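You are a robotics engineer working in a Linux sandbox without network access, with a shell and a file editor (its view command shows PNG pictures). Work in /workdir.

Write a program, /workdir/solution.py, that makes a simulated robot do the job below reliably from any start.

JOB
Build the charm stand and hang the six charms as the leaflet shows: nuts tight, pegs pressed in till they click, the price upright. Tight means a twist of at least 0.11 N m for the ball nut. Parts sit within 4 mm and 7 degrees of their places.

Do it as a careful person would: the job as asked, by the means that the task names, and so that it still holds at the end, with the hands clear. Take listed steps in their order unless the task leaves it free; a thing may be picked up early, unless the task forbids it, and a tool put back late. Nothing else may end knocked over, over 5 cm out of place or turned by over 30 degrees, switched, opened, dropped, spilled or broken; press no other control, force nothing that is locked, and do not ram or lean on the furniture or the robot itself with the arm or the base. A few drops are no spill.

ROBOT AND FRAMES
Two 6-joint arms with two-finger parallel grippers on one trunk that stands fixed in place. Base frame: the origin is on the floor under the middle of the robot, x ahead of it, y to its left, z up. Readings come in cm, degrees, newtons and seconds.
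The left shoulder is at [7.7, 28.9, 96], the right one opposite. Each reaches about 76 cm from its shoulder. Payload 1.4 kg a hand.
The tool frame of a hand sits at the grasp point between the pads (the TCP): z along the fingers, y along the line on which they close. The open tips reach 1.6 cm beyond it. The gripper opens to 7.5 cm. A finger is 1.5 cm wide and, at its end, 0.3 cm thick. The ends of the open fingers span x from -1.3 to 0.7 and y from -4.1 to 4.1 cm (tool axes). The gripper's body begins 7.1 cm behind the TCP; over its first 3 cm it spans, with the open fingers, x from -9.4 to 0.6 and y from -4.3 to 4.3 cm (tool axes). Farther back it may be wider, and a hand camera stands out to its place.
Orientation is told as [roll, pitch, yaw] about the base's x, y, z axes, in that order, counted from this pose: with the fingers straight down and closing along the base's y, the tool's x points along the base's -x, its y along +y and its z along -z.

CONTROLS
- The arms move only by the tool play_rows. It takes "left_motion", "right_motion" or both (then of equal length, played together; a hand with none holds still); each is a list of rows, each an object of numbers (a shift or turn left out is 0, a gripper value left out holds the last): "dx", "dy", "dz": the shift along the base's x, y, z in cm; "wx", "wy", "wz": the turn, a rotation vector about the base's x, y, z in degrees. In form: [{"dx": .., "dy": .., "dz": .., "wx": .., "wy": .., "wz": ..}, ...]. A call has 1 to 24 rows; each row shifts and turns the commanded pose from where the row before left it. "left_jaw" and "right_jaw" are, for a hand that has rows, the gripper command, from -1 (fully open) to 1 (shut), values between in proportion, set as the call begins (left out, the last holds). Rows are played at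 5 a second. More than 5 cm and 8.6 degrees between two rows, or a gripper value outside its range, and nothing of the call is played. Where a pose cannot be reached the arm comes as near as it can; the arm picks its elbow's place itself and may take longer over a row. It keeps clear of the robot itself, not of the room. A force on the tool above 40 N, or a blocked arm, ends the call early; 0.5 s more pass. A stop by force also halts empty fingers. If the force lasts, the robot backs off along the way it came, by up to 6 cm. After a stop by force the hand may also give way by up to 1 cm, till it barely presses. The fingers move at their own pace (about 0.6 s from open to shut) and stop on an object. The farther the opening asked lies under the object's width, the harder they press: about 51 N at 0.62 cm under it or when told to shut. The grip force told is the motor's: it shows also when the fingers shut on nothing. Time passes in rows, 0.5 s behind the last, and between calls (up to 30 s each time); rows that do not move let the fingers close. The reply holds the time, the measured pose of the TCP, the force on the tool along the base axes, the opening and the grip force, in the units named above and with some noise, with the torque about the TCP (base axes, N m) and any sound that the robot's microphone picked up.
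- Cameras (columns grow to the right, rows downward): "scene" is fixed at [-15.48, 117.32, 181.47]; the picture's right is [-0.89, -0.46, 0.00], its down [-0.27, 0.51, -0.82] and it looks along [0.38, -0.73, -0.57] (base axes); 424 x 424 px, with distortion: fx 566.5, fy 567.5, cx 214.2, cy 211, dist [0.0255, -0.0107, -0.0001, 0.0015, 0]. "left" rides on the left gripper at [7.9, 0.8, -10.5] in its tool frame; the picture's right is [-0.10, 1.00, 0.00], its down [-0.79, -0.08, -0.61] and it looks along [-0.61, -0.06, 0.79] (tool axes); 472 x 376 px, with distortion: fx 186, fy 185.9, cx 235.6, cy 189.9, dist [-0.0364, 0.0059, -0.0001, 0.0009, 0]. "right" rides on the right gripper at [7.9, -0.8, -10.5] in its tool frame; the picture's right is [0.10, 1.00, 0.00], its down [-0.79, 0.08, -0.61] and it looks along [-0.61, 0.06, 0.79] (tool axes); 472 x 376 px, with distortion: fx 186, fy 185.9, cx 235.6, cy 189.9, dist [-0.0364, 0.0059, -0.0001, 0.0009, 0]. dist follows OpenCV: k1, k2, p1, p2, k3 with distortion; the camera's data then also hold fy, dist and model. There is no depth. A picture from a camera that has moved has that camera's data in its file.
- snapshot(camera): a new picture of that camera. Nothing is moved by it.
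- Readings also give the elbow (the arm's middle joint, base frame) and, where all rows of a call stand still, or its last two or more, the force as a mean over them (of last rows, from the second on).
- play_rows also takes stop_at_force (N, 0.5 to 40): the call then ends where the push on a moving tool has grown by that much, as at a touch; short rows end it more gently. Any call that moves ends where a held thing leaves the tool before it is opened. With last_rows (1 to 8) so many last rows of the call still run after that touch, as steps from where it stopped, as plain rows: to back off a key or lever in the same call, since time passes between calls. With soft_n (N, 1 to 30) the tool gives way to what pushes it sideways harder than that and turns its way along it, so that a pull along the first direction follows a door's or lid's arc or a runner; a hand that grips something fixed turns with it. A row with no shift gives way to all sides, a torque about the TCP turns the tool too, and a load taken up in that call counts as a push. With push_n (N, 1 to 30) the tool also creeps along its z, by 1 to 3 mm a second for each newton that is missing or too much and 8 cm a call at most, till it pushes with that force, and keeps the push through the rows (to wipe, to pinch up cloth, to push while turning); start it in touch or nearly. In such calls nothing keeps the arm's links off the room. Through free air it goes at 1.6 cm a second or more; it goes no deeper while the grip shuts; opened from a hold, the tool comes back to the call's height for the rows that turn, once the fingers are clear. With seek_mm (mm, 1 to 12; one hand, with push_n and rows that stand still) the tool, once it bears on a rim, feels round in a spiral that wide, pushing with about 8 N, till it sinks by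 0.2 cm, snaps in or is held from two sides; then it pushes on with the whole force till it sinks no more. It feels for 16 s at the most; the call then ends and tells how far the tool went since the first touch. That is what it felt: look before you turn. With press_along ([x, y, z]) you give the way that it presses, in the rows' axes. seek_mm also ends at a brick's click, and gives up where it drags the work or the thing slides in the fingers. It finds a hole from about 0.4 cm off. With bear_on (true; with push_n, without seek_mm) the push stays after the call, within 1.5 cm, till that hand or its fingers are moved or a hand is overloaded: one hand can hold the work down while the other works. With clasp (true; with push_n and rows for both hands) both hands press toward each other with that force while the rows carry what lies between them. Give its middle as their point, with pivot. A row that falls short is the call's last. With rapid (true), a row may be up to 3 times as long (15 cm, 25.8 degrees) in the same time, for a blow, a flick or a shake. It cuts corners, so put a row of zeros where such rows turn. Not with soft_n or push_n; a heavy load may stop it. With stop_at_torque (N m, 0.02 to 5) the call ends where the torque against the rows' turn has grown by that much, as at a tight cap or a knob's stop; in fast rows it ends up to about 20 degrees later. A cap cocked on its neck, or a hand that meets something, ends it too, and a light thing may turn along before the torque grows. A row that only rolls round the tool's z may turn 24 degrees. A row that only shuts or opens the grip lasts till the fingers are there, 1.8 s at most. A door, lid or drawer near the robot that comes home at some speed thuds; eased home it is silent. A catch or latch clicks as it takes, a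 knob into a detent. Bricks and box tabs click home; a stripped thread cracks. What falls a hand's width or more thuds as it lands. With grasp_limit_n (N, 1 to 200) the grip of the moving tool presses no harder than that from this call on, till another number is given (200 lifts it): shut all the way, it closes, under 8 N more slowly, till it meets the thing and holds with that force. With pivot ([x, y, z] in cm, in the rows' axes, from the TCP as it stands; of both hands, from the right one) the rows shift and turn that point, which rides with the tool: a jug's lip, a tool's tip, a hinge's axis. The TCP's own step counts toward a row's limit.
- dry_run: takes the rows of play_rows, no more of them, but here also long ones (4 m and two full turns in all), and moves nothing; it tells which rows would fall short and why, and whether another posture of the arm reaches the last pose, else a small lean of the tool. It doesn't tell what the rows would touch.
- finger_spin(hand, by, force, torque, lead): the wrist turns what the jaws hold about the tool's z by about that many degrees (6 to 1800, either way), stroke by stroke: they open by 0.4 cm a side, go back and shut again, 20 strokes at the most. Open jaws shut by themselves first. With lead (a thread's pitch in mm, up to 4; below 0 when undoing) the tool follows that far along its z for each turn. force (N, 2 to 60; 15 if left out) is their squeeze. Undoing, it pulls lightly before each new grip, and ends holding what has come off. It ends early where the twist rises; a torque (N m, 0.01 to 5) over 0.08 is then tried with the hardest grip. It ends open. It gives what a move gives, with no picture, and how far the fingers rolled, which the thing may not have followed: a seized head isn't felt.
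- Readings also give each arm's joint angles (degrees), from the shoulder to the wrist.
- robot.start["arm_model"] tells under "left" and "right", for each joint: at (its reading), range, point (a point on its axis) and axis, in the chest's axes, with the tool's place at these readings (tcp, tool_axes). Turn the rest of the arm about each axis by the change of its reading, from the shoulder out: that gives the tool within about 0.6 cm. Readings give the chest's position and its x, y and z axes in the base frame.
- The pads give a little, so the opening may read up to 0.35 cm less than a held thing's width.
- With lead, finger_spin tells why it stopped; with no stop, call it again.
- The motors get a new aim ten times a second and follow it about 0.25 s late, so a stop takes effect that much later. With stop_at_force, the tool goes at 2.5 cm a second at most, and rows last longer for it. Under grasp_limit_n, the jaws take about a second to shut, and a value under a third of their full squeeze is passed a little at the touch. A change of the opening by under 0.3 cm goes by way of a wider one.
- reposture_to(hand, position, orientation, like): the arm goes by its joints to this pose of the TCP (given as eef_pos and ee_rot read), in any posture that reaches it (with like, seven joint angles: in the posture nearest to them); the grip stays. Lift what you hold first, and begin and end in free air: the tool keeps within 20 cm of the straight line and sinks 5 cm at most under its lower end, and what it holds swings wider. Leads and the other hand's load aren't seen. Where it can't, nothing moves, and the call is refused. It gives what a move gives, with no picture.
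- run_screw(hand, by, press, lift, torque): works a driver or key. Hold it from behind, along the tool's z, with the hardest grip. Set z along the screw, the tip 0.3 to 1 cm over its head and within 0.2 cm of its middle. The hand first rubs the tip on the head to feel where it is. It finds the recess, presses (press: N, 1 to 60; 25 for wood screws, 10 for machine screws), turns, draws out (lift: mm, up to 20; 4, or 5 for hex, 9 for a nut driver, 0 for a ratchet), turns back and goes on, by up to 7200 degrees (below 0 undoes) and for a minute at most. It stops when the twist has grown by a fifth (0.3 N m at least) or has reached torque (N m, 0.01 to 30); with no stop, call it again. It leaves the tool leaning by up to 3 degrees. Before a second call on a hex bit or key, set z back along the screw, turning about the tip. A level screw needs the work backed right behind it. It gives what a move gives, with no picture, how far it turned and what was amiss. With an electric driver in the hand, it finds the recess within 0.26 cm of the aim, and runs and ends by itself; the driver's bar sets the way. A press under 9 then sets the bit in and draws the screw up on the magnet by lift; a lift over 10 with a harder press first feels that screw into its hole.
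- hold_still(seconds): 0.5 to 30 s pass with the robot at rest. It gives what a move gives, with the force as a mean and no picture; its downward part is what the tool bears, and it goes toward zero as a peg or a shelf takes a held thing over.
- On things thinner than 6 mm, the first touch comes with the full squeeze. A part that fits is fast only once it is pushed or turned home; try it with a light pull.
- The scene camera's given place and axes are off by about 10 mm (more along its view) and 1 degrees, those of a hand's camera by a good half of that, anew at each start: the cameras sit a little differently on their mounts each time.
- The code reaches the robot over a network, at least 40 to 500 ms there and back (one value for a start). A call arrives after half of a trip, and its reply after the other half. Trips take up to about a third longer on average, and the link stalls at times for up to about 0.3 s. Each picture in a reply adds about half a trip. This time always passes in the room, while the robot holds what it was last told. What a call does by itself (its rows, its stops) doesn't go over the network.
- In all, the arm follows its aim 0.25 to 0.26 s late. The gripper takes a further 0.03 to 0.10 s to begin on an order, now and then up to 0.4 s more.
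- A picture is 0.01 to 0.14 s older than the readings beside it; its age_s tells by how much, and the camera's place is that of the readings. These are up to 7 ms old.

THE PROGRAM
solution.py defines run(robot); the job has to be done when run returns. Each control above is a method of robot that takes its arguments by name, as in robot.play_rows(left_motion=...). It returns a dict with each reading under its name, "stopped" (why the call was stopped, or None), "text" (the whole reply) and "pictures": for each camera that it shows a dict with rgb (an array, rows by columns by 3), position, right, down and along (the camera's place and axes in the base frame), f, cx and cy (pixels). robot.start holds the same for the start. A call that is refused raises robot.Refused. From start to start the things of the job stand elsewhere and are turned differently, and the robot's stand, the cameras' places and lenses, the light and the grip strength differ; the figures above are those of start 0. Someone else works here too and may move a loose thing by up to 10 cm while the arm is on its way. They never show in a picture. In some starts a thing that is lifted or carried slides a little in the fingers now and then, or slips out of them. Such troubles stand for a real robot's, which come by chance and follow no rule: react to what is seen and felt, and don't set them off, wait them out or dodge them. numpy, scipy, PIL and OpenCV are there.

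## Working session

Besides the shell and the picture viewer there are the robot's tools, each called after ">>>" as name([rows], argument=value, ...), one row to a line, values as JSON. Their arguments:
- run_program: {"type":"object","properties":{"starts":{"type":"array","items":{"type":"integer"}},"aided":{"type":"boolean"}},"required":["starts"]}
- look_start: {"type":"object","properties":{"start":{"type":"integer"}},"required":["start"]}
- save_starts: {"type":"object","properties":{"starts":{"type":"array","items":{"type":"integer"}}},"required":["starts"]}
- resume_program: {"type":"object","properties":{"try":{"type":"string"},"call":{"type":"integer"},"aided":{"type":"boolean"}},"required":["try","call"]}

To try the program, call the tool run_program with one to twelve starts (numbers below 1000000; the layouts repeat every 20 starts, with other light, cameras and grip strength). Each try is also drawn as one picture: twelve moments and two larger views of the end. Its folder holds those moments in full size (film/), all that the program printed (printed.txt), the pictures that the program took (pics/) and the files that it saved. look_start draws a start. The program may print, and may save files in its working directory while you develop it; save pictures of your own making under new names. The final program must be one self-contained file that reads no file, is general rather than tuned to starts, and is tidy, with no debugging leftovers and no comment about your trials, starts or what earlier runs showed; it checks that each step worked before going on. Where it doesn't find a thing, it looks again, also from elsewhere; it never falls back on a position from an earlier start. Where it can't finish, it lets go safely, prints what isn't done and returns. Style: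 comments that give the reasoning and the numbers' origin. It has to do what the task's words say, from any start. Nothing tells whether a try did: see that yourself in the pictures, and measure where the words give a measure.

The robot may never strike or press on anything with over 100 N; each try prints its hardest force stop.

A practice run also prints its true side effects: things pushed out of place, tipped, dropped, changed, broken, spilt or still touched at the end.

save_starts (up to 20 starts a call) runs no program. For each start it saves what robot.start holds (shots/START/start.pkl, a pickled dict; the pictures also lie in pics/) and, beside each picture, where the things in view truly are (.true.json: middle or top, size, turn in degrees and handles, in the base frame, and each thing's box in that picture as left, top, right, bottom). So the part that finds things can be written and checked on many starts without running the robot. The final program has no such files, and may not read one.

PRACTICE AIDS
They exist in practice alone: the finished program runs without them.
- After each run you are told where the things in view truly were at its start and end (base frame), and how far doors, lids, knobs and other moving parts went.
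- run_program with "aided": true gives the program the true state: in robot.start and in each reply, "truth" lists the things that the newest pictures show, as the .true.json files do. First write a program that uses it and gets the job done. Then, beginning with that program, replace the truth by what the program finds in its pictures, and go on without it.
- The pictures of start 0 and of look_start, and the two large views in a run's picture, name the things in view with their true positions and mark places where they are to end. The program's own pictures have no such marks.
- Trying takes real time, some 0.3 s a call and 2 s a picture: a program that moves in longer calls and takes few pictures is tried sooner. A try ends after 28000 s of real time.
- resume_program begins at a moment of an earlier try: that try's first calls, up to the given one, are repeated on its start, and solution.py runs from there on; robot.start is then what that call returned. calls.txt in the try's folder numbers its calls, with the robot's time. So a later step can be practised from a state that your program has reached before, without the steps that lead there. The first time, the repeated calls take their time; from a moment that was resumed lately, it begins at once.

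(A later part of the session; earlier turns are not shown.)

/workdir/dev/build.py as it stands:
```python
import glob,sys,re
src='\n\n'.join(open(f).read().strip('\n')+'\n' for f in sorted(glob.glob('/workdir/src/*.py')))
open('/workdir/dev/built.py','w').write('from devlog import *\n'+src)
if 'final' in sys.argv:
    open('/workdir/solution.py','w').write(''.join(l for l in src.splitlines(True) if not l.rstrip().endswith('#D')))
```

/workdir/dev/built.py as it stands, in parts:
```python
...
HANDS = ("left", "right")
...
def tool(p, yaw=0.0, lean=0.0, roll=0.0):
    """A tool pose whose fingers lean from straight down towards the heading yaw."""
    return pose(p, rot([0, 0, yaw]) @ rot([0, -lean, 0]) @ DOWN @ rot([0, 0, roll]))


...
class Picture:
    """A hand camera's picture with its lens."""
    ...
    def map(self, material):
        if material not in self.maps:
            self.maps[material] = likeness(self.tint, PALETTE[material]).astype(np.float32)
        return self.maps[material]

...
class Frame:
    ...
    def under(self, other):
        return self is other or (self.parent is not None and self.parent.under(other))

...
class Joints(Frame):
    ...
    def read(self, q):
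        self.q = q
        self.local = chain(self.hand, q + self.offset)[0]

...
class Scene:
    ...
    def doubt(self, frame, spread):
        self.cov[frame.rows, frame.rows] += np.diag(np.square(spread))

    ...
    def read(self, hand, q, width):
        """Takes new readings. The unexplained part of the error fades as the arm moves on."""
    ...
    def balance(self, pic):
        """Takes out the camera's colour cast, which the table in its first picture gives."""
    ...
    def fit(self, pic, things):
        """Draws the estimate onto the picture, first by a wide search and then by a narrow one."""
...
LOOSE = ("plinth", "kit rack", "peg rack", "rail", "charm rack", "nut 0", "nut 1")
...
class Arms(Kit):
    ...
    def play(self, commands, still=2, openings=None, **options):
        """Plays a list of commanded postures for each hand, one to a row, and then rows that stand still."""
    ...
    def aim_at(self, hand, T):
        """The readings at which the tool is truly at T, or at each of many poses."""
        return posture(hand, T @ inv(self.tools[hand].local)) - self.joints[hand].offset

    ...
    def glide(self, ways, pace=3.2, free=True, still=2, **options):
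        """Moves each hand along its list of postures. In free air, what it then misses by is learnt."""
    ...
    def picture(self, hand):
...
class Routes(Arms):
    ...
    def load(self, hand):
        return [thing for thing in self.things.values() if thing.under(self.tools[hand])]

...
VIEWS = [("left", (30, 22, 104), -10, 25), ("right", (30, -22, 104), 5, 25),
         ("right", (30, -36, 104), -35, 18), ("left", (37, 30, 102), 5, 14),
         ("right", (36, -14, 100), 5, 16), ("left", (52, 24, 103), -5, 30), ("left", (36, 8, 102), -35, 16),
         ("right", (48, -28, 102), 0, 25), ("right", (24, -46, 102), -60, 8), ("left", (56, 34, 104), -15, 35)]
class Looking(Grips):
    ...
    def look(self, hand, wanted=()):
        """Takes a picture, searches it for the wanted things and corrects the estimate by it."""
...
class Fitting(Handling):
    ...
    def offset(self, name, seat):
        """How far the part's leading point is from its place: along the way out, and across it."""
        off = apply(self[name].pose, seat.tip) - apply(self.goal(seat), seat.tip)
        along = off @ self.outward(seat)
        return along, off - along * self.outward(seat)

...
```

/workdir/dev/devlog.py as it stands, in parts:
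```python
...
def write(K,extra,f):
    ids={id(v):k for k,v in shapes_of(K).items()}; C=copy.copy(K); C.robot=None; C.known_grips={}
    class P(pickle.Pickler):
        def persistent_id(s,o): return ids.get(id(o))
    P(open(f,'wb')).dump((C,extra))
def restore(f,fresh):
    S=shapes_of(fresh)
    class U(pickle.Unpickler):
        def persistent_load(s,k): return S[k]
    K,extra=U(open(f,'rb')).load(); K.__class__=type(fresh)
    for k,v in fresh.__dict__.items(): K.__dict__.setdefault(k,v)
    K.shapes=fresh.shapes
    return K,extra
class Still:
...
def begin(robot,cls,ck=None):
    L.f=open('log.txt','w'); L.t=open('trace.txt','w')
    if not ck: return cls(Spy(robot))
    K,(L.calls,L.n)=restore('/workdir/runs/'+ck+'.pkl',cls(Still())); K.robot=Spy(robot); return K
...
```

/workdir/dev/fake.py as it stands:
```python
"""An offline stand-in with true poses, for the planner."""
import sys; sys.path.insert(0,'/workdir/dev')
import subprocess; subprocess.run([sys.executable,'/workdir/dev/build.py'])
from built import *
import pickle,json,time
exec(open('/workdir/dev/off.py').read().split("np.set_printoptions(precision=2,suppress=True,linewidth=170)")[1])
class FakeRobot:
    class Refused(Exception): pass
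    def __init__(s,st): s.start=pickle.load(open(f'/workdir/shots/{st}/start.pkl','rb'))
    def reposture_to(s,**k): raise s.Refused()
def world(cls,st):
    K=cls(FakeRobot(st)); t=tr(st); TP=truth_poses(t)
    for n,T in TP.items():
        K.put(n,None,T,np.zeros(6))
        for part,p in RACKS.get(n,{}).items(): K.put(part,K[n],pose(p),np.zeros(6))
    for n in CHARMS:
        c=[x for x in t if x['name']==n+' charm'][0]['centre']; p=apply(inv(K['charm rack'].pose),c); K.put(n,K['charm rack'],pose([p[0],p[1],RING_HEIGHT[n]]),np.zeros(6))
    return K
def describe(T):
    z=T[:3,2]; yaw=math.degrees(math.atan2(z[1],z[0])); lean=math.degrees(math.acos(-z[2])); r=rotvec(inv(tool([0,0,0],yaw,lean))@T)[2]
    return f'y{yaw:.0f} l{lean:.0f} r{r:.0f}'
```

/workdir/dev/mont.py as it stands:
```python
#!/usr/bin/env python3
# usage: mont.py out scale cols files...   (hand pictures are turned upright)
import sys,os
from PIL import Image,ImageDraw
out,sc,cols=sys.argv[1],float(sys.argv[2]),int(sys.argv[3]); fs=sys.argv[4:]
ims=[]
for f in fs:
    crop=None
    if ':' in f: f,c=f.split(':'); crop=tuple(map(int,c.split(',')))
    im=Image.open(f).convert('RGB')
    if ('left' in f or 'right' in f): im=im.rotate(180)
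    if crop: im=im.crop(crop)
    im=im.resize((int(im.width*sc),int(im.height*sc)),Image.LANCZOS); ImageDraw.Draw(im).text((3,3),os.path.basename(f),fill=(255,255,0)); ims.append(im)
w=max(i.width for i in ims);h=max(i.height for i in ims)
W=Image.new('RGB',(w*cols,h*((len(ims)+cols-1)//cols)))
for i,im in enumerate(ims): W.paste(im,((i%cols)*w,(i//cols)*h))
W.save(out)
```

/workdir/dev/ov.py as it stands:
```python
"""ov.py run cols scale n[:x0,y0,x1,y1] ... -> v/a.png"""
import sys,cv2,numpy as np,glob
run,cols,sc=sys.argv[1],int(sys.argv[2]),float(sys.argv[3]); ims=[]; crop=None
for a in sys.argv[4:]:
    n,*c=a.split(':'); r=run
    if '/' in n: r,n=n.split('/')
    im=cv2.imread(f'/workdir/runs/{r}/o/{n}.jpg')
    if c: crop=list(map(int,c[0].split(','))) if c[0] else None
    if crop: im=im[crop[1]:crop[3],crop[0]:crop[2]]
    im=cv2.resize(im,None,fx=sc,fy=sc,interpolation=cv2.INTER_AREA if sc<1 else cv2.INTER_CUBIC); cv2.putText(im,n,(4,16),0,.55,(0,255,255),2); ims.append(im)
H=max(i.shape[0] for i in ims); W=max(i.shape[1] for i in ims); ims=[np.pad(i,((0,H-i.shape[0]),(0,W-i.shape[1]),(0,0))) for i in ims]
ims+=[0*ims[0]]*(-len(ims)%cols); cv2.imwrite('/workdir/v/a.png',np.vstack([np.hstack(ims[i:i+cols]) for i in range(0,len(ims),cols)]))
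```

```bash
cd /workdir && cat runs/013_start2/log.txt | cut -c1-260; ls runs/013_start2; cat runs/013_start14/log.txt | cut -c1-400
```

```text
[4|4]    search plinth 0.79 [67.06 -9.28]
[4|4]    search kit rack 0.49 [53.11 23.58]
[4|4]    search peg rack 0.44 [53.16 -5.55]
[4|4]    search rail 0.94 [ 42.09 -10.56]
[4|4]    search charm rack 0.6 [ 65.7  -37.97]
[4|4]    search nut 0 0.97 [42.73 10.48]
[4|4]    search nut 1 0.94 [41.48 20.33]
[4|4] LOOK 1 left 
[5|4] LOOK 2 right house:0.57/7
[7|13]    surprise charm rack 7.16 11.63 4.91
[7|13]    surprise plinth 22.53 26.62 3.89
[7|13] LOOK 3 right 
[9|15] LOOK 4 left cloud:0.50/6
[9|15] survey 3 {'plinth': 4, 'kit rack': 3, 'peg rack': 4, 'rail': 4, 'charm rack': 4, 'nut 0': 3, 'nut 1': 3}
[9|15] CHECKPOINT survey call 9
[9|15] PLAN post 0 left [-0.17  0.    7.2 ] [ 0.87  0.   -0.5 ] None
[11|20] LOOK 5 left 
[13|22] LOOK 6 left 
[14|24]   at grip [ 0.01  0.07 -0.  ] [-0.11  0.09 -0.04]
[15|26]   clasp post 0 left 1.7 of 1.8
[17|27] LOOK 7 left post0:0.99/84
[19|31]    surprise plinth 18.66 23.7 7.47
[19|31] LOOK 8 left post0:0.99/97
[21|33]    surprise plinth 21.52 26.34 2.73
[21|33] LOOK 9 left post0:0.95/96
[21|33]   hover 0.27 [-0.07 -0.09  0.  ] [0.1  0.02 0.04 0.13 0.71 0.49] [(61.4, 9.4, 84.7, -90.0, 1), (66.0, 20.5, 83.5, -90.0, 0)]
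[23|35] LOOK 10 left post0:0.95/95
[23|35] PECK 0 [-0.  0.  0.] in -0.17 [ 0.92 -0.5   0.  ] [(62.0, 9.1, 84.5, -90.0, 3), (66.0, 20.5, 83.5, -90.0, 0)]
[25|37]    surprise plinth 9.1 25.12 6.19
[25|37] LOOK 11 left post0:0.93/95
[25|37]   hover 0.19 [ 0.25 -0.26  0.  ] [0.1  0.02 0.03 0.13 0.69 0.5 ] [(61.6, 9.3, 84.5, -90.0, 2), (66.0, 20.5, 83.5, -90.0, 0)]
[27|39]    surprise plinth 13.96 23.6 6.07
[27|39] LOOK 12 left post0:0.93/90
[27|39] PECK 1 [ 0.1  -0.09  0.  ] in -0.15 [ 1.08 -0.41  0.  ] [(62.1, 9.2, 84.5, -90.0, 3), (66.0, 20.5, 83.5, -90.0, 0)]
[29|41]    surprise kit rack 14.75 20.93 7.09
[29|41]    surprise plinth 13.9 23.99 5.47
[29|41] LOOK 13 left post0:0.87/94
[29|41]   hover 0.03 [-0.14  0.02  0.  ] [0.12 0.02 0.03 0.13 0.84 0.52] [(61.2, 9.5, 84.4, -90.0, 1), (66.0, 20.5, 83.5, -90.0, 0)]
[31|43] LOOK 14 left post0:0.95/94
[31|43]   hover 0.14 [-0.07  0.12  0.  ] [0.1  0.02 0.03 0.12 0.72 0.5 ] [(61.3, 9.6, 84.5, -90.0, 1), (66.0, 20.5, 83.5, -90.0, 0)]
[33|45]    surprise plinth 8.31 22.23 7.38
[33|45] LOOK 15 left post0:0.95/85
[33|45] PECK 2 [-0.02  0.2   0.  ] in -0.12 [ 0.93 -0.12  0.  ] [(61.9, 9.5, 84.5, -90.0, 3), (66.0, 20.5, 83.5, -90.0, 0)]
[35|47]    surprise kit rack 3.79 18.73 8.87
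[35|47]    surprise plinth 2.19 23.38 7.01
[35|47] LOOK 16 left post0:0.88/98
[35|47]   hover 0.18 [-0.44 -0.04  0.  ] [0.12 0.02 0.04 0.12 0.83 0.53] [(61.3, 9.5, 84.4, -90.0, 1), (66.0, 20.5, 83.5, -90.0, 0)]
[37|50]    surprise kit rack 16.65 21.2 3.6
[37|50]    surprise plinth 18.9 24.34 10.29
[37|50] LOOK 17 left post0:0.97/61
[37|50] PECK 3 [-0.14 -0.2   0.  ] in 1.51 [ 0.06 -0.02  0.  ] [(61.5, 9.4, 82.9, -90.0, 0), (66.0, 20.5, 83.5, -90.0, 0)]
[39|53]   pressed -0.09 [-0.03 -0.02  0.  ] [(61.5, 9.4, 82.9, -90.0, 0), (66.0, 20.5, 83.5, -90.0, 0)]
[43|57] LOOK 18 left 
[43|57] [(61.5, 9.4, 82.9, -90.0, 0), (66.0, 20.5, 83.5, -90.0, 0)] [(59.3, -4.7, 74.9, -90.0, 0)]
[44|62] CHECKPOINT 0 call 44
[44|62] PLAN post 1 left [-0.79  0.   11.85] [ 0.98  0.   -0.17] [ 0.75 -0.    5.78]
[46|68] LOOK 19 left 
[48|70] LOOK 20 left 
[49|72]   at grip [ 0.1  -0.03 -0.02] [-0.16  0.15  0.11]
[50|74]   clasp post 1 left 1.7 of 1.8
[52|75] LOOK 21 left post1:1.00/127
[52|75] PLAN post 1 left [-0.81 -0.   11.52] [ 0.99  0.   -0.16] [ 0.75 -0.    5.78]
[57|92] LOOK 22 right post1:0.88/104
[59|93]    surprise post 1 21.2 27.29 13.28
[59|93] LOOK 23 right post1:0.94/121
[60|96]   at grip [0.04 0.06 0.16] [-0.04  0.14  0.43]
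[61|97]   clasp post 1 right 1.8 of 1.8
[64|100] LOOK 24 right post1:0.91/80
[69|115] LOOK 25 right post1:0.96/78 cloud:0.32/19 house:0.58/26
[71|117] LOOK 26 right post1:0.93/80 charmrack:0.54/72 house:0.44/25
[71|117]   hover 0.38 [-0.21 -0.16  0.  ] [0.11 0.02 0.03 0.16 0.83 0.4 ] [(61.5, 9.4, 82.9, -90.0, 0), (61.0, -19.1, 84.9, 89.0, 1)]
[73|119] LOOK 27 right post1:0.95/80 charmrack:0.56/73 house:0.42/26
[73|119]   hover 0.36 [-0.1  -0.11  0.  ] [0.1  0.02 0.03 0.15 0.77 0.38] [(61.5, 9.4, 82.9, -90.0, 0), (61.0, -19.1, 84.8, 89.0, 1)]
[75|121]    surprise plinth 9.61 13.82 3.17
[75|121] LOOK 28 right post1:0.93/80 charmrack:0.58/69 house:0.45/29
[75|121] PECK 0 [-0.  0.  0.] in -0.04 [0.28 0.06 0.  ] [(61.5, 9.5, 82.9, -89.0, 0), (61.7, -18.9, 84.5, 89.0, 4)]
[77|123]    surprise plinth 11.6 17.2 5.48
[77|123] LOOK 29 right post1:0.89/80 house:0.43/28
[77|123]   hover -0.03 [0.12 0.04 0.  ] [0.13 0.02 0.03 0.16 0.81 0.44] [(61.5, 9.5, 82.9, -89.0, 0), (61.8, -18.9, 84.4, 91.0, 2)]
[79|125] LOOK 30 right post1:0.89/81 house:0.39/28
[79|125]   hover 0.07 [ 0.   -0.02  0.  ] [0.11 0.02 0.03 0.15 0.78 0.4 ] [(61.5, 9.5, 82.9, -89.0, 0), (61.7, -18.9, 84.5, 91.0, 2)]
[81|126] LOOK 31 right post1:0.90/78 house:0.46/28
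[81|126]   hover 0.09 [-0.03 -0.02  0.  ] [0.1  0.02 0.02 0.14 0.75 0.38] [(61.5, 9.5, 82.9, -89.0, 0), (61.7, -18.9, 84.5, 91.0, 2)]
[83|128] LOOK 32 right post1:0.86/78 house:0.46/28
[83|128]   hover 0.08 [-0.02 -0.04  0.  ] [0.1  0.02 0.02 0.14 0.73 0.37] [(61.5, 9.5, 82.9, -89.0, 0), (61.7, -18.9, 84.5, 91.0, 1)]
[85|130] LOOK 33 right post1:0.98/58 cloud:0.35/17 house:0.39/28
[85|130] PECK 1 [ 0.1  -0.09  0.  ] in 1.24 [ 0.12 -0.04  0.  ] [(61.5, 9.5, 82.9, -89.0, 0), (61.8, -18.9, 83.2, 91.0, 2)]
[87|134]   pressed -0.07 [-0.22  0.18  0.  ] [(61.6, 9.5, 82.9, -89.0, 0), (61.7, -18.9, 82.9, 91.0, 2)]
[91|138] LOOK 34 right cloud:0.15/13
[91|138] [(61.6, 9.5, 82.9, -89.0, 0), (62.0, -18.9, 82.9, 91.0, 0)] [(59.6, -4.7, 74.9, -89.0, 0)]
[92|143] CHECKPOINT 1 call 92
[92|143] PLAN rail right [0.   3.42 2.2 ] [ 0. -0. -1.] [0.06 0.34 1.2 ]
[94|149] LOOK 35 right 
[96|150]    surprise peg rack 15.6 19.93 4.91
[96|150] LOOK 36 right 
[97|152]   at grip [-0.07  0.15  0.06] [-0.06  0.07 -0.17]
[98|154]   clasp rail right 1.75 of 1.8
[100|156] LOOK 37 right rail:1.00/35
[100|156] PLAN rail right [-0.01  3.41  2.  ] [ 0.    0.02 -1.  ] [0.06 0.34 1.2 ]
[104|167] LOOK 38 left rail:1.00/88 flower:0.45/11 cloud:0.57/7 butterfly:0.56/9
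[106|169] LOOK 39 left rail:1.00/78 cloud:0.50/6
[107|171]   at grip [-0.02 -0.11 -0.07] [ 0.25 -0.01 -0.04]
[108|172]   clasp rail left 2.35 of 2.4
[111|175] LOOK 40 left rail:1.00/50 cloud:0.17/6 house:0.50/8
[112|179] CHECKPOINT rail call 112
[114|182] LOOK 41 left rail:0.98/50
[116|184]    surprise plinth 22.48 29.23 2.67
[116|184] LOOK 42 left rail:1.00/50
[116|184]   hover 0.48 [0.16 0.24 0.  ] [0.05 0.05 0.03 0.11 0.43 0.23] [(62.0, -4.6, 93.0, -89.0, 90)]
[118|186] LOOK 43 left rail:1.00/49
[118|186]   hover 0.49 [0.11 0.14 0.  ] [0.04 0.04 0.03 0.1  0.43 0.22] [(62.0, -4.7, 93.0, -89.0, 90)]
[120|188] LOOK 44 left rail:1.00/50
[120|188]   hover 0.48 [0.1  0.14 0.  ] [0.04 0.04 0.03 0.09 0.43 0.22] [(62.0, -4.7, 93.0, -89.0, 90)]
[122|190] LOOK 45 left rail:1.00/50
[122|190]   hover 0.49 [0.11 0.14 0.  ] [0.04 0.04 0.03 0.09 0.43 0.21] [(61.9, -4.7, 93.0, -89.0, 90)]
[124|192] LOOK 46 left rail:1.00/49
[124|192] PECK 0 [-0.  0.  0.] in -0.29 [0.33 0.01 0.  ] [(62.0, -4.8, 92.9, -89.0, 92)]
[126|194] LOOK 47 left rail:1.00/51
[126|194]   hover 0.24 [0.09 0.18 0.  ] [0.04 0.05 0.03 0.1  0.45 0.22] [(61.9, -4.7, 92.7, -89.0, 90)]
[128|196] LOOK 48 left rail:0.98/50
[128|196] PECK 1 [ 0.1  -0.09  0.  ] in 1.54 [0.23 0.11 0.  ] [(62.0, -4.7, 91.0, -89.0, 90)]
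[130|200]   pressed -0.09 [0.22 0.04 0.  ] [(61.9, -4.7, 89.5, -89.0, 90)]
[134|205] LOOK 49 left pegrack:0.44/16 tree:0.00/9
[134|205] [(61.6, 9.5, 82.9, -89.0, 0), (62.0, -18.9, 82.9, 91.0, 0)] [(61.9, -4.7, 89.5, -89.0, 90)]
[136|212] CHECKPOINT frame call 136
calls.txt
ck_0.pkl
ck_1.pkl
ck_frame.pkl
ck_rail.pkl
ck_survey.pkl
film
film.png
log.txt
o
pics
printed.txt
solution.py
trace.txt
[4|5]    search plinth 0.85 [58.47 -2.97]
[4|5]    search kit rack 0.63 [39.7  23.78]
[4|5]    search peg rack 0.57 [ 44.26 -11.08]
[4|5]    search rail 0.93 [33.57 -0.71]
[4|5]    search charm rack 0.75 [ 52.5  -34.88]
[4|5]    search nut 0 0.84 [29.94 24.82]
[4|5]    search nut 1 0.6 [ 75.73 -29.1 ]
[4|5] LOOK 1 left 
[5|5] LOOK 2 right 
[7|12]    surprise charm rack 7.86 12.37 6.0
[7|12]    surprise peg rack 9.05 13.62 8.59
[7|12] LOOK 3 right nut1:0.00/8
[9|15] LOOK 4 left rail:0.59/81
[11|18] LOOK 5 right nut1:0.00/8
[13|21] LOOK 6 left nut1:0.14/7
[15|24] LOOK 7 left butterfly:0.50/6
[17|28] LOOK 8 right nut1:0.00/11
[18|32]   !! play_rows the right forearm leant on something, up to 28 N | stops so far: 1 | stopped in row 16 (right hand): the arm was blocked (hand on something outside); the commanded pose is now the measured one
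[19|33]   !! reposture_to stops so far: 1
[19|33] CRASH r/dev/built.py", line 1506, in survey
    self.park(view[0], view)
    ~~~~~~~~~^^^^^^^^^^^^^^^
  File "/workdir/dev/built.py", line 1498, in park
    self.travel(hand, tool(place, yaw, lean))
    ~~~~~~~~~~~^^^^^^^^^^^^^^^^^^^^^^^^^^^^^^
  File "/workdir/dev/built.py", line 1307, in travel
    self.glide({hand: way}, openings={hand: opening} if opening else None)
    ~~~~~~~~~~^^^^^^^^^^^^^^^^^^^^^^^^^^^^^^^^^^^^^^^^^^^^^^^^^^^^^^^^^^^^
  File "/workdir/dev/built.py", line 1149, in glide
    self.play({hand: commands for hand, (commands, _) in leads.items()}, still, **options)
    ~~~~~~~~~^^^^^^^^^^^^^^^^^^^^^^^^^^^^^^^^^^^^^^^^^^^^^^^^^^^^^^^^^^^^^^^^^^^^^^^^^^^^^
  File "/workdir/dev/built.py", line 1093, in play
    raise Failed(reply["stopped"])
built.Failed: stopped in row 16 (right hand): the arm was blocked (hand on something outside); the commanded pose is now the measured one
```

View /workdir/start0/pics/000_scene.png

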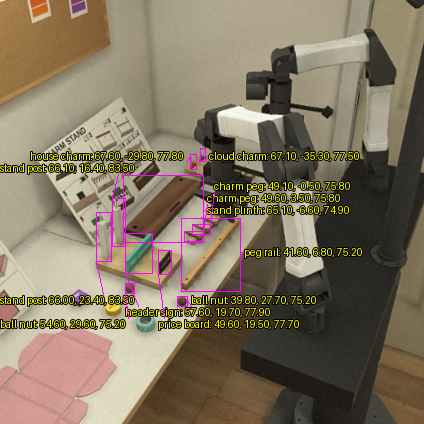

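View /workdir/runs/013_start14/film.png

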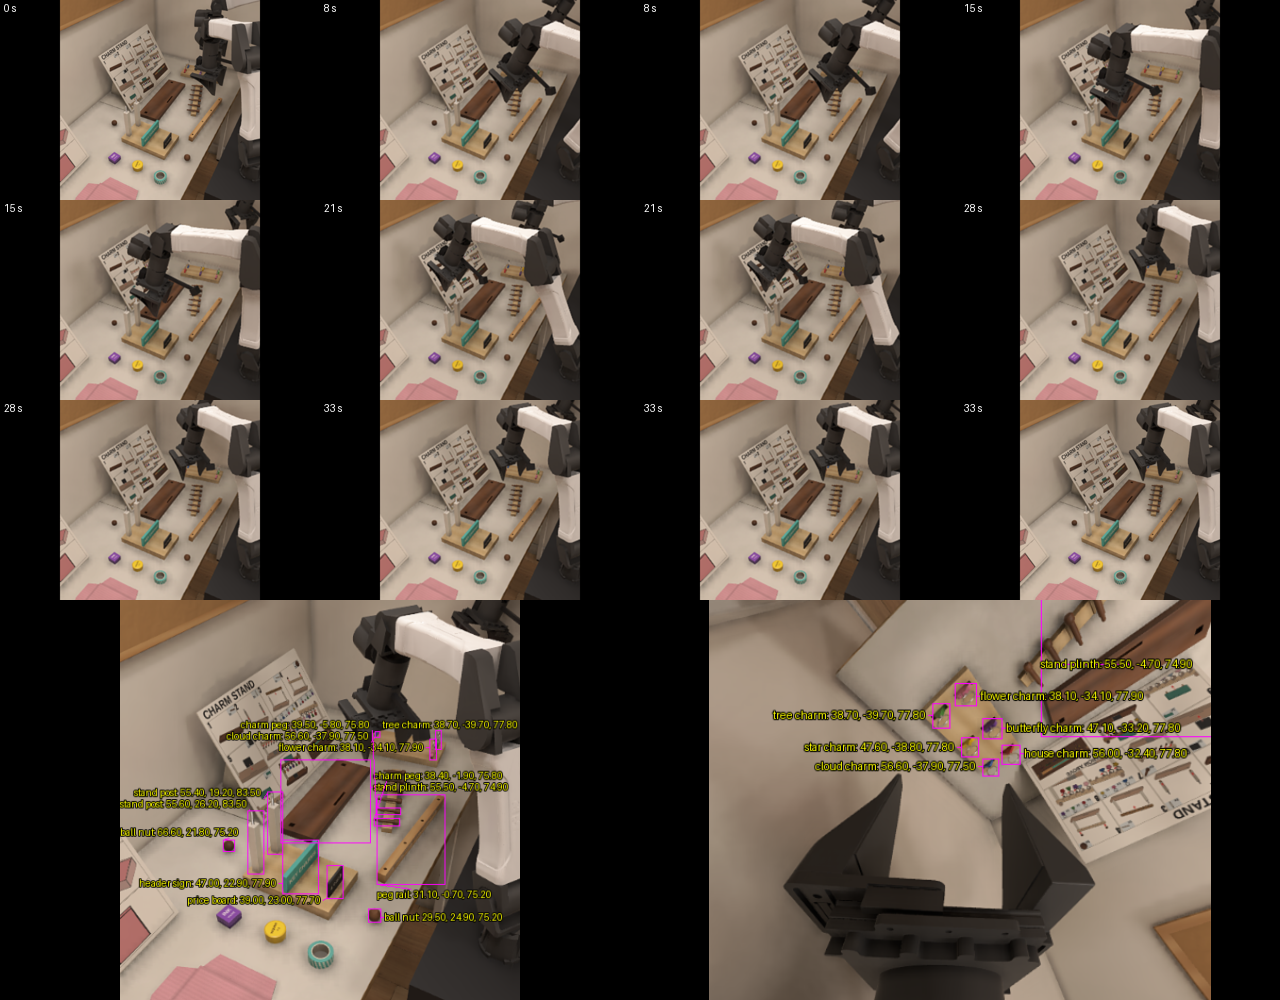

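```bash
cd /workdir && tail -3 runs/013_start14/trace.txt; python3 dev/mont.py v/a.png 0.7 5 $(for s in 0 1 2 3 4 5 6 7 8 9 10 11 12 13 14 15 16 17 18 19; do ls shots/$s/pics/*scene.png; done); python3 - <<'E'
import json,glob
for s in range(20):
    t=json.load(open(glob.glob(f'/workdir/shots/{s}/pics/*scene.true.json')[0]))
    t=t if isinstance(t,list) else t.get('things',t)
    if s==0: print(t[0])
    print(s,[(x['name'],x['centre'][:2]) for x in t if any(k in x['name'] for k in ('nut','plinth','rail'))])
E
```

```text
[12|21] left 7 aim [ 52.6   24.14 102.63] miss [ 0.    0.15 -0.22] dq [-0.18  0.08  0.31 -0.17 -0.02 -0.14] q [ 8. 27. 63. 60. 94.  7.] w 7.5
[14|24] left 9 aim [ 36.51   7.87 101.79] miss [-0.1  -0.1  -0.04] dq [ 0.12  0.65 -0.84  0.87 -0.27 -0.17] q [37. 19. 73. 72. 92.  5.] w 7.5
[16|28] right 8 aim [ 48.82 -27.32 102.19] miss [-0.15 -0.11 -0.03] dq [-0.13 -0.32  0.49 -0.07  0.07  0.22] q [ 3. 21. 72. 62. 91.  6.] w 7.5
{'name': 'stand plinth', 'centre': [65.1, -6.6, 74.9], 'size': [32.4, 10.0, 1.8], 'yaw': -89.0, 'tilt': 0, 'foot_top_z': [74.0, 75.8], 'box': [123, 175, 203, 242]}
0 [('stand plinth', [65.1, -6.6]), ('peg rail', [41.6, 6.8]), ('ball nut', [39.8, 27.7]), ('ball nut', [54.6, 29.6])]
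1 [('stand plinth', [54.8, -4.0]), ('peg rail', [30.9, -2.3]), ('ball nut', [42.4, 10.9]), ('ball nut', [43.7, 5.7])]
2 [('stand plinth', [59.2, -4.7]), ('peg rail', [37.0, -8.1]), ('ball nut', [39.2, 21.5]), ('ball nut', [39.4, 12.0])]
3 [('stand plinth', [63.4, 1.4]), ('peg rail', [40.7, -12.8]), ('ball nut', [47.9, 16.5]), ('ball nut', [41.5, 27.2])]
4 [('stand plinth', [44.5, -39.0]), ('peg rail', [24.9, -23.3]), ('ball nut', [51.6, 2.4]), ('ball nut', [45.9, -21.4])]
5 [('stand plinth', [56.9, -11.1]), ('peg rail', [36.2, -15.5]), ('ball nut', [39.0, 23.3]), ('ball nut', [67.2, 29.1])]
6 [('stand plinth', [56.2, -5.6]), ('peg rail', [29.0, -12.1]), ('ball nut', [35.2, 30.9]), ('ball nut', [46.0, 7.5])]
7 [('stand plinth', [59.4, -3.0]), ('peg rail', [35.7, -9.3]), ('ball nut', [39.2, 22.3]), ('ball nut', [36.6, 31.7])]
8 [('stand plinth', [56.8, -0.8]), ('peg rail', [34.1, -2.6]), ('ball nut', [31.4, 21.6]), ('ball nut', [36.7, 18.1])]
9 [('stand plinth', [61.2, 3.1]), ('peg rail', [36.8, -4.2]), ('ball nut', [51.1, 17.3]), ('ball nut', [33.4, 35.7])]
10 [('stand plinth', [60.3, -16.1]), ('peg rail', [33.4, -5.8]), ('ball nut', [58.3, 20.2]), ('ball nut', [45.6, 20.5])]
11 [('stand plinth', [62.8, -3.5]), ('peg rail', [38.1, -12.5]), ('ball nut', [45.3, 25.1]), ('ball nut', [36.7, 14.9])]
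12 [('stand plinth', [62.1, -0.5]), ('peg rail', [41.4, 6.5]), ('ball nut', [41.8, 26.5]), ('ball nut', [42.2, 35.1])]
13 [('stand plinth', [55.7, -10.5]), ('peg rail', [31.2, -0.7]), ('ball nut', [37.6, 7.1]), ('ball nut', [34.4, 23.1])]
14 [('stand plinth', [55.5, -4.7]), ('peg rail', [31.1, -0.7]), ('ball nut', [66.6, 21.8]), ('ball nut', [29.5, 24.9])]
15 [('stand plinth', [66.0, -15.3]), ('peg rail', [38.2, -6.2]), ('ball nut', [46.3, -1.2]), ('ball nut', [44.0, 17.6])]
16 [('stand plinth', [59.2, -0.3]), ('peg rail', [39.4, -2.1]), ('ball nut', [71.5, 18.1]), ('ball nut', [51.9, 36.4])]
17 [('stand plinth', [53.9, -9.0]), ('peg rail', [31.7, -13.2]), ('ball nut', [31.1, 6.6]), ('ball nut', [31.3, 16.3])]
18 [('stand plinth', [65.3, -10.7]), ('peg rail', [39.8, -9.1]), ('ball nut', [40.3, 14.6]), ('ball nut', [45.5, -0.9])]
19 [('stand plinth', [61.4, 1.2]), ('peg rail', [32.9, 10.3]), ('ball nut', [39.5, 20.3]), ('ball nut', [37.7, 31.6])]
```

View /workdir/v/a.png

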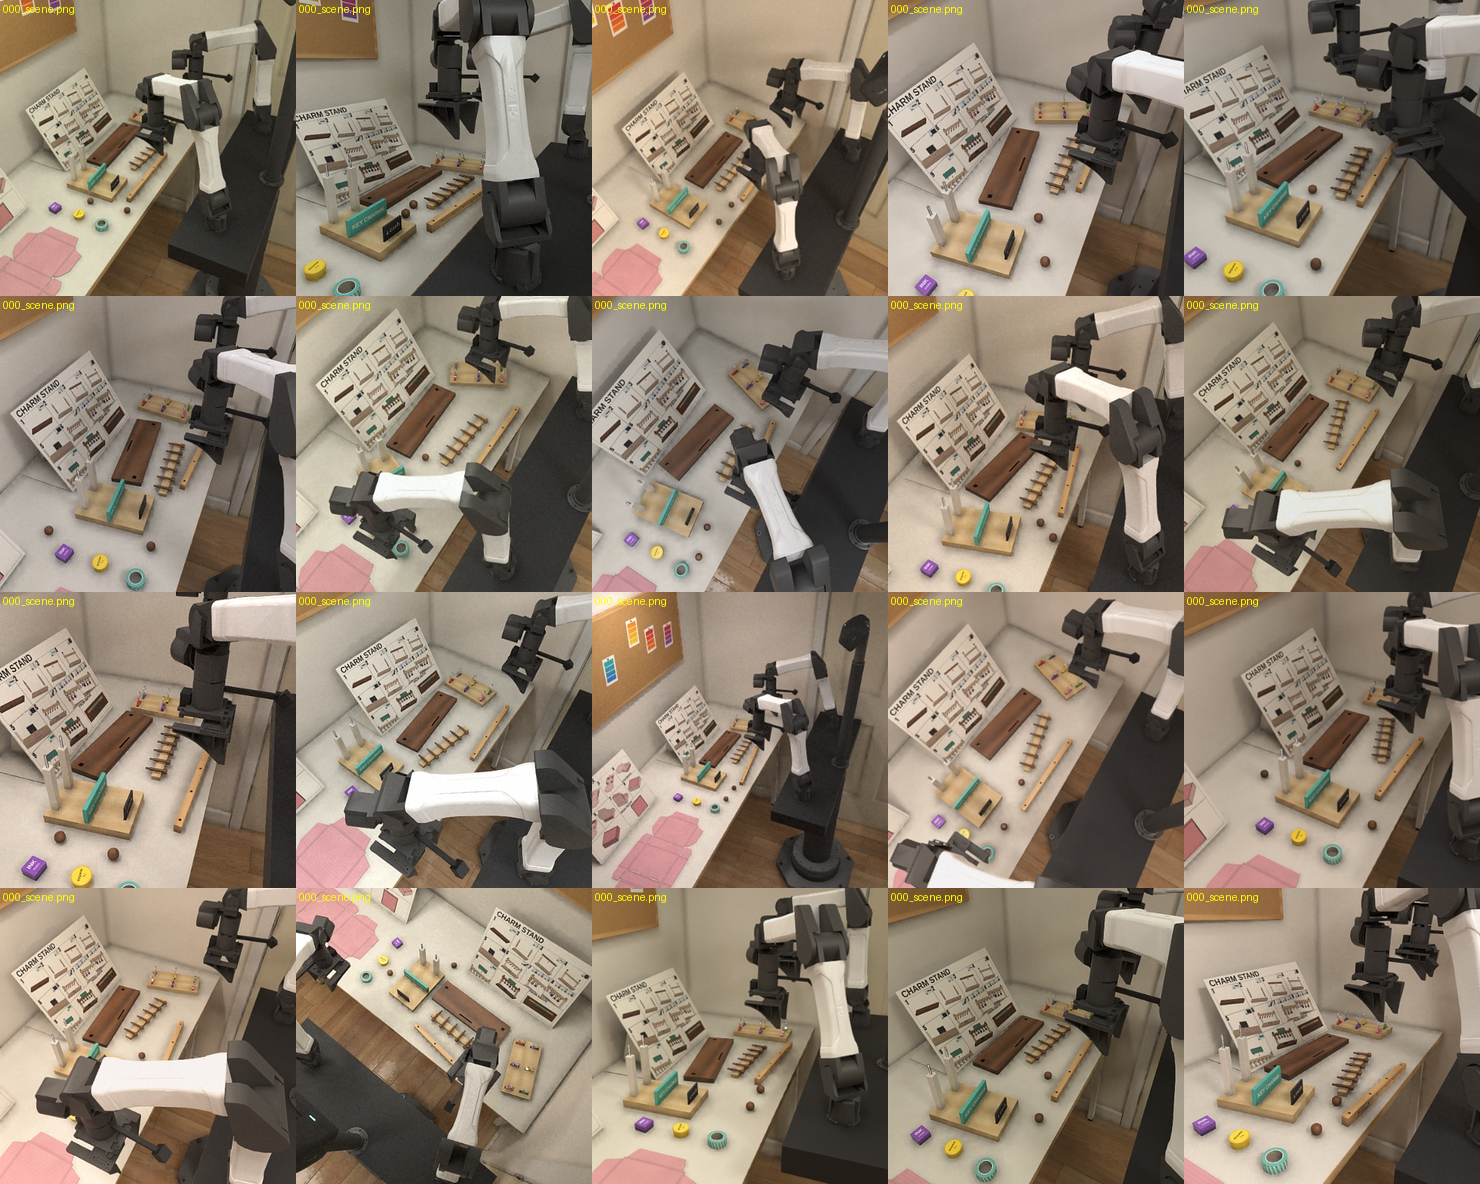

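```bash
cd /workdir && cat > dev/t4.py <<'E'
from fake import *
L.quiet=True
def load(run,n,cls=Fitting):
    K,(pic,tr_)=restore(f'/workdir/runs/{run}/o/{n}.pkl',cls(Still()))
    rgb=pic.rgb; p=Picture({'rgb':rgb,'f':pic.f[0],'fy':pic.f[1],'cx':pic.centre[0],'cy':pic.centre[1],'dist':pic.dist},pic.hand); K.balance(p)
    return K,p,tr_
if __name__=='__main__':
    run=sys.argv[1]; ns=list(map(int,sys.argv[2:]))
    K0,p0,_=load(run,ns[0]); h=p0.hand
    for n in ns:
        K,p,t=load(run,n)
        A=copy.deepcopy(K0); A.read(h,K.q[h],K.width[h]); A.cov*=0.0; A.cov+=1e-8*np.eye(len(A.cov))
        A.surprise=lambda th:np.zeros((6,6))
        A.doubt(A.joints[h],[.5,.5,.5,2,2,2])
        for th in A.things.values():
            if th.under(A.tools[h]): A.doubt(th,[.2,.2,.2,2,2,2])
        o=A.joints[h].offset.copy(); A.fit(p,list(A.things.values())); A.fit(p,list(A.things.values()))
        print(n,'doff',A.joints[h].offset-o,'cmd-read',K.command[h]-K.q[h],'q',K.q[h].round(),'agree',round(A['plinth'].agreement,2),[x['centre'] for x in t if 'plinth' in x['name']])
E
cd dev && python3 t4.py 013_start2 8 9 10 11 12 13 14 15 16 17 && python3 t4.py 013_start2 25 26 27 28 29 30 31 32 33; grep -n "" ../runs/013_start2/trace.txt | sed -n 6,20p
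```

```text
8 doff [ 0.01 -0.25 -0.21  0.44  0.63 -0.35] cmd-read [ 0.14  1.02 -1.26  0.47  0.76  0.56] q [ 26.  40.  96. -18. 112.  17.] agree 1.0 [[59.2, -4.7, 74.9]]
9 doff [ 0.29 -0.28 -0.29  0.68  0.72 -0.29] cmd-read [-0.23  0.83  0.96 -1.53 -0.59  0.49] q [ 26.  43.  97. -21. 112.  17.] agree 1.0 [[59.2, -4.7, 74.9]]
10 doff [ 0.24 -0.26 -0.55  0.89  0.76 -0.19] cmd-read [-0.13  2.    1.22 -0.7  -0.01 -0.65] q [ 26.  44.  97. -25. 112.  17.] agree 1.0 [[59.2, -4.7, 74.9]]
11 doff [ 0.23  0.08 -0.4   0.51  0.65 -0.2 ] cmd-read [-0.02 -1.82 -1.62  2.2   0.05  0.03] q [ 26.  43.  97. -22. 112.  17.] agree 1.0 [[59.2, -4.7, 74.9]]
12 doff [ 0.17 -0.25 -0.52  0.83  0.67 -0.25] cmd-read [-0.05  1.88 -0.19 -0.11  0.54 -0.07] q [ 26.  44.  97. -25. 113.  17.] agree 1.0 [[59.2, -4.7, 74.9]]
13 doff [ 0.31 -0.02 -0.24  0.37  0.68 -0.17] cmd-read [-0.47 -1.78  0.37  1.54 -0.68 -0.67] q [ 26.  42.  98. -22. 112.  17.] agree 1.0 [[59.2, -4.7, 74.9]]
14 doff [ 0.33  0.02 -0.3   0.5   0.67 -0.18] cmd-read [-0.45 -1.72 -1.82  1.58 -0.45 -0.  ] q [ 26.  42.  97. -21. 112.  17.] agree 1.0 [[59.2, -4.7, 74.9]]
15 doff [ 0.25 -0.29 -0.64  1.06  0.68 -0.23] cmd-read [-0.15  1.74  0.82 -0.02  0.29  0.01] q [ 26.  44.  97. -24. 113.  17.] agree 1.0 [[59.2, -4.7, 74.9]]
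16 doff [-0.07 -0.02 -0.14  0.33  0.64 -0.31] cmd-read [ 0.3  -1.93 -1.06  1.07 -0.64  0.42] q [ 26.  42.  97. -20. 113.  18.] agree 1.0 [[59.2, -4.7, 74.9]]
17 doff [-0.05 -0.16 -0.53  0.96  0.54 -0.13] cmd-read [ 0.12  1.09 -1.48 -1.68  0.08 -0.04] q [ 26.  45.  96. -22. 113.  18.] agree 1.0 [[59.2, -4.7, 74.9]]
25 doff [ 0.31 -0.3   0.48 -0.09  0.16 -0.01] cmd-read [-0.37  0.81  0.99 -1.72  0.63  0.6 ] q [ 16.  40. 112. -38. 106.   2.] agree 1.0 [[59.3, -4.7, 74.9]]
26 doff [ 0.32 -0.48  0.58  0.21  0.38  0.05] cmd-read [-0.38  0.98  0.85 -1.97 -0.62  0.07] q [ 16.  43. 113. -45. 105.   2.] agree 1.0 [[59.3, -4.7, 74.9]]
27 doff [ 0.17 -0.47  0.56  0.24  0.24  0.08] cmd-read [-0.05  0.88  0.82 -1.66 -0.1   0.01] q [ 16.  43. 113. -47. 105.   2.] agree 0.98 [[59.3, -4.7, 74.9]]
28 doff [ 0.11 -0.32  0.51  0.11  0.29 -0.32] cmd-read [-0.05  1.42 -0.51 -0.15 -0.17 -0.01] q [ 16.  46. 113. -52. 106.   1.] agree 0.73 [[59.6, -4.7, 74.9]]
29 doff [ 0.34 -0.15  0.57  0.02  0.4  -0.1 ] cmd-read [-0.24 -2.02 -0.93  0.89 -0.44 -0.61] q [ 15.  45. 111. -47. 103.   1.] agree 0.9 [[59.6, -4.7, 74.9]]
30 doff [ 0.21 -0.14  0.48  0.12  0.32 -0.08] cmd-read [-0.21 -2.09  0.89 -1.39 -0.14 -0.83] q [ 15.  45. 112. -47. 103.   1.] agree 0.92 [[59.6, -4.7, 74.9]]
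31 doff [ 0.21 -0.14  0.47  0.04  0.43 -0.03] cmd-read [-0.1  -1.98 -0.24  0.92 -0.41 -0.52] q [ 15.  45. 112. -47. 103.   0.] agree 0.9 [[59.6, -4.7, 74.9]]
32 doff [ 0.27 -0.07  0.57 -0.23  0.41 -0.14] cmd-read [-0.05 -1.82 -0.89  0.12  0.08  0.04] q [ 15.  45. 111. -46. 103.   1.] agree 0.92 [[59.6, -4.7, 74.9]]
33 doff [ 0.35 -0.34  0.76 -0.23  0.24 -0.23] cmd-read [-0.37  0.99 -0.21 -1.54  0.01  0.52] q [ 15.  47. 111. -50. 103.   1.] agree 0.94 [[59.6, -4.7, 74.9]]
6:[12|22] left 3 aim [64.03 27.28 85.93] miss [-0.21  0.12 -0.08] dq [-0.1  -0.26  0.56 -0.15  0.06  0.12] q [  3.  39. 103. -26.  93.   5.] w 3.79
7:[14|24] left 3 aim [65.78 27.28 84.98] miss [-0.    0.08 -0.01] dq [-0.06 -0.   -0.08  0.19  0.05  0.04] q [  3.  44.  97. -25.  93.   5.] w 3.79
8:[16|27] left 4 aim [65.77 27.34 88.43] miss [-0.07 -0.01 -0.39] dq [ 0.04  0.33  0.56 -0.99  0.12  0.09] q [  3.  40.  96. -20.  93.   5.] w 1.7
9:[18|31] left 9 aim [61.25  9.03 87.95] miss [-0.17 -0.28 -0.02] dq [ 0.31 -0.07  0.05  0.19 -0.01  0.02] q [ 26.  40.  96. -18. 112.  17.] w 1.7
10:[20|33] left 3 aim [61.12  8.84 86.17] miss [ 0.05  0.14 -0.1 ] dq [-0.17  0.12 -0.05  0.05 -0.08  0.01] q [ 26.  42.  97. -21. 112.  17.] w 1.7
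11:[22|35] left 5 aim [61.21  9.07 84.39] miss [ 0.46 -0.34  1.52] dq [ 0.1  -1.06 -0.32 -0.76 -0.01 -0.05] q [ 26.  44.  97. -25. 112.  17.] w 1.7
12:[24|37] left 3 aim [61.23  8.96 86.07] miss [ 0.21 -0.11  0.14] dq [ 0.    0.19  0.27 -1.6  -0.06 -0.14] q [ 26.  43.  97. -22. 112.  17.] w 1.7
13:[26|39] left 4 aim [61.35  8.96 84.58] miss [ 0.44 -0.21  1.34] dq [ 0.02 -0.93  0.06 -1.39  0.05 -0.02] q [ 26.  44.  97. -25. 113.  17.] w 1.7
14:[28|41] left 3 aim [61.06  9.2  86.11] miss [-0.05 -0.04 -0.09] dq [ 0.09  0.06  0.42 -0.79  0.09  0.01] q [ 26.  42.  98. -22. 112.  17.] w 1.7
15:[30|43] left 2 aim [61.23  9.32 86.32] miss [-0.1  -0.06 -0.14] dq [ 0.05  0.01  0.5  -0.68 -0.2  -0.07] q [ 25.  42.  97. -21. 112.  17.] w 1.7
16:[32|45] left 4 aim [61.19  9.33 84.61] miss [ 0.43 -0.26  1.27] dq [ 0.15 -0.77 -0.08 -1.33  0.35 -0.09] q [ 26.  43.  97. -24. 113.  17.] w 1.7
17:[34|47] left 3 aim [60.9   8.88 86.1 ] miss [ 0.06 -0.08 -0.03] dq [ 0.05  0.18 -0.1  -0.24  0.04  0.12] q [ 26.  42.  97. -20. 112.  18.] w 1.7
18:[36|50] left 5 aim [61.28  8.58 84.47] miss [-0.11  0.2  -0.13] dq [-0.13 -0.13  0.27  0.23 -0.04 -0.04] q [ 26.  45.  96. -22. 113.  18.] w 1.7
19:[38|51] left 2 aim [61.15  8.79 84.11] miss [0.12 0.06 0.23] dq [-0.05 -0.11 -0.4   0.5   0.17 -0.08] q [ 26.  45.  96. -22. 112.  17.] w 1.7
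20:[42|57] left 5 aim [57.69  8.79 86.29] miss [-0.1   0.02 -0.36] dq [-0.03  0.31 -0.09  0.38 -0.19 -0.03] q [ 28.  37. 106. -23. 114.  19.] w 3.72
```

```bash
cd /workdir && python3 dev/ov.py 013_start2 3 0.62 9 10 11 42 46 48
```

```text
(no output)
```

View /workdir/v/a.png

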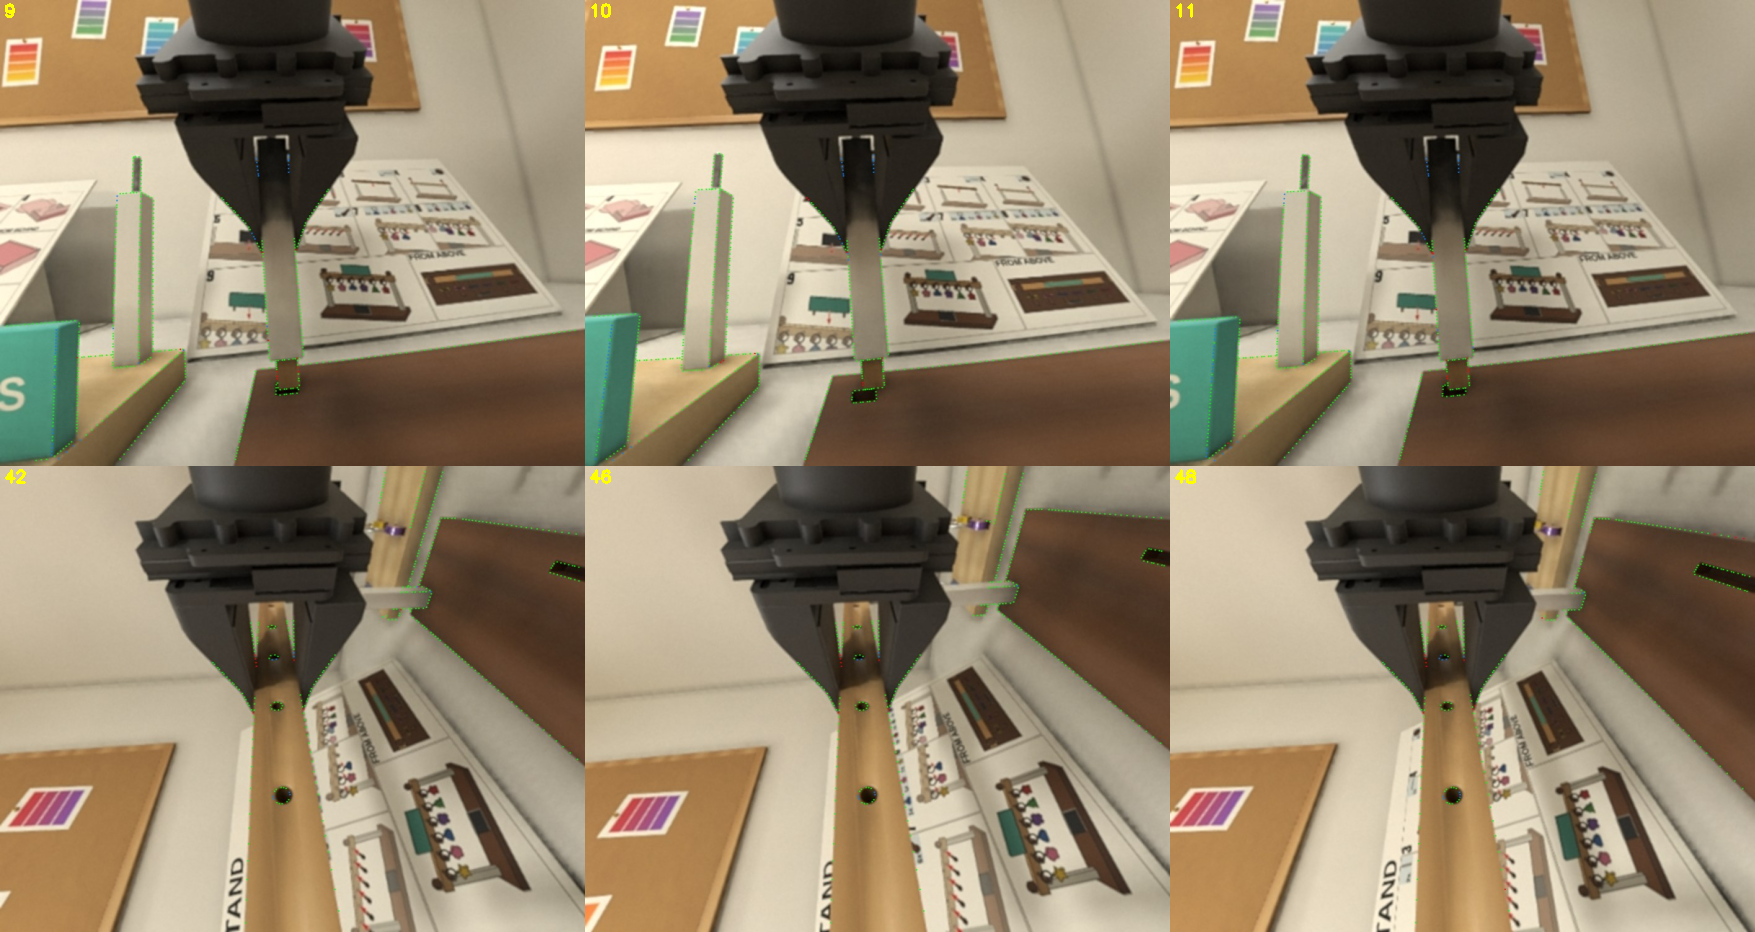

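```bash
cd /workdir && cat > solution.py <<'E'
import sys; sys.path.insert(0,'/workdir/dev')
from built import *
import pickle
@guarded
def run(robot):
    K=begin(robot,Fitting)
    K.glide({hand: [K.aim_at(hand, tool(*view))] for hand, *view in VIEWS[:2]})
    for h in HANDS: K.look(h,[n for n in LOOSE[:5] if n not in K.things])
    K.glide({'left':[K.aim_at('left',tool((48,16,98),-15,35))],'right':[K.aim_at('right',tool((48,-22,98),10,35))]})
    for h in HANDS: K.look(h); K.look(h)
    rec=[]
    for j,step in enumerate([.2,.5,.4,.4,.3,.3]):
        for s in [1]*6+[-1]*11+[1]*11+[-1]*6:
            K.play({h:[K.command[h]+s*step*np.eye(6)[j]] for h in HANDS},1)
            for h in HANDS:
                pic=K.picture(h); A=copy.copy(pic); A.maps={}; A.tint=None; A.rgb=(pic.rgb*255+.5).astype(np.uint8)
                rec.append((j,s,h,K.command[h].copy(),K.q[h].copy(),A))
    write(K,rec,'rec.pkl')
E
python3 dev/build.py
```

```text
(no output)
```

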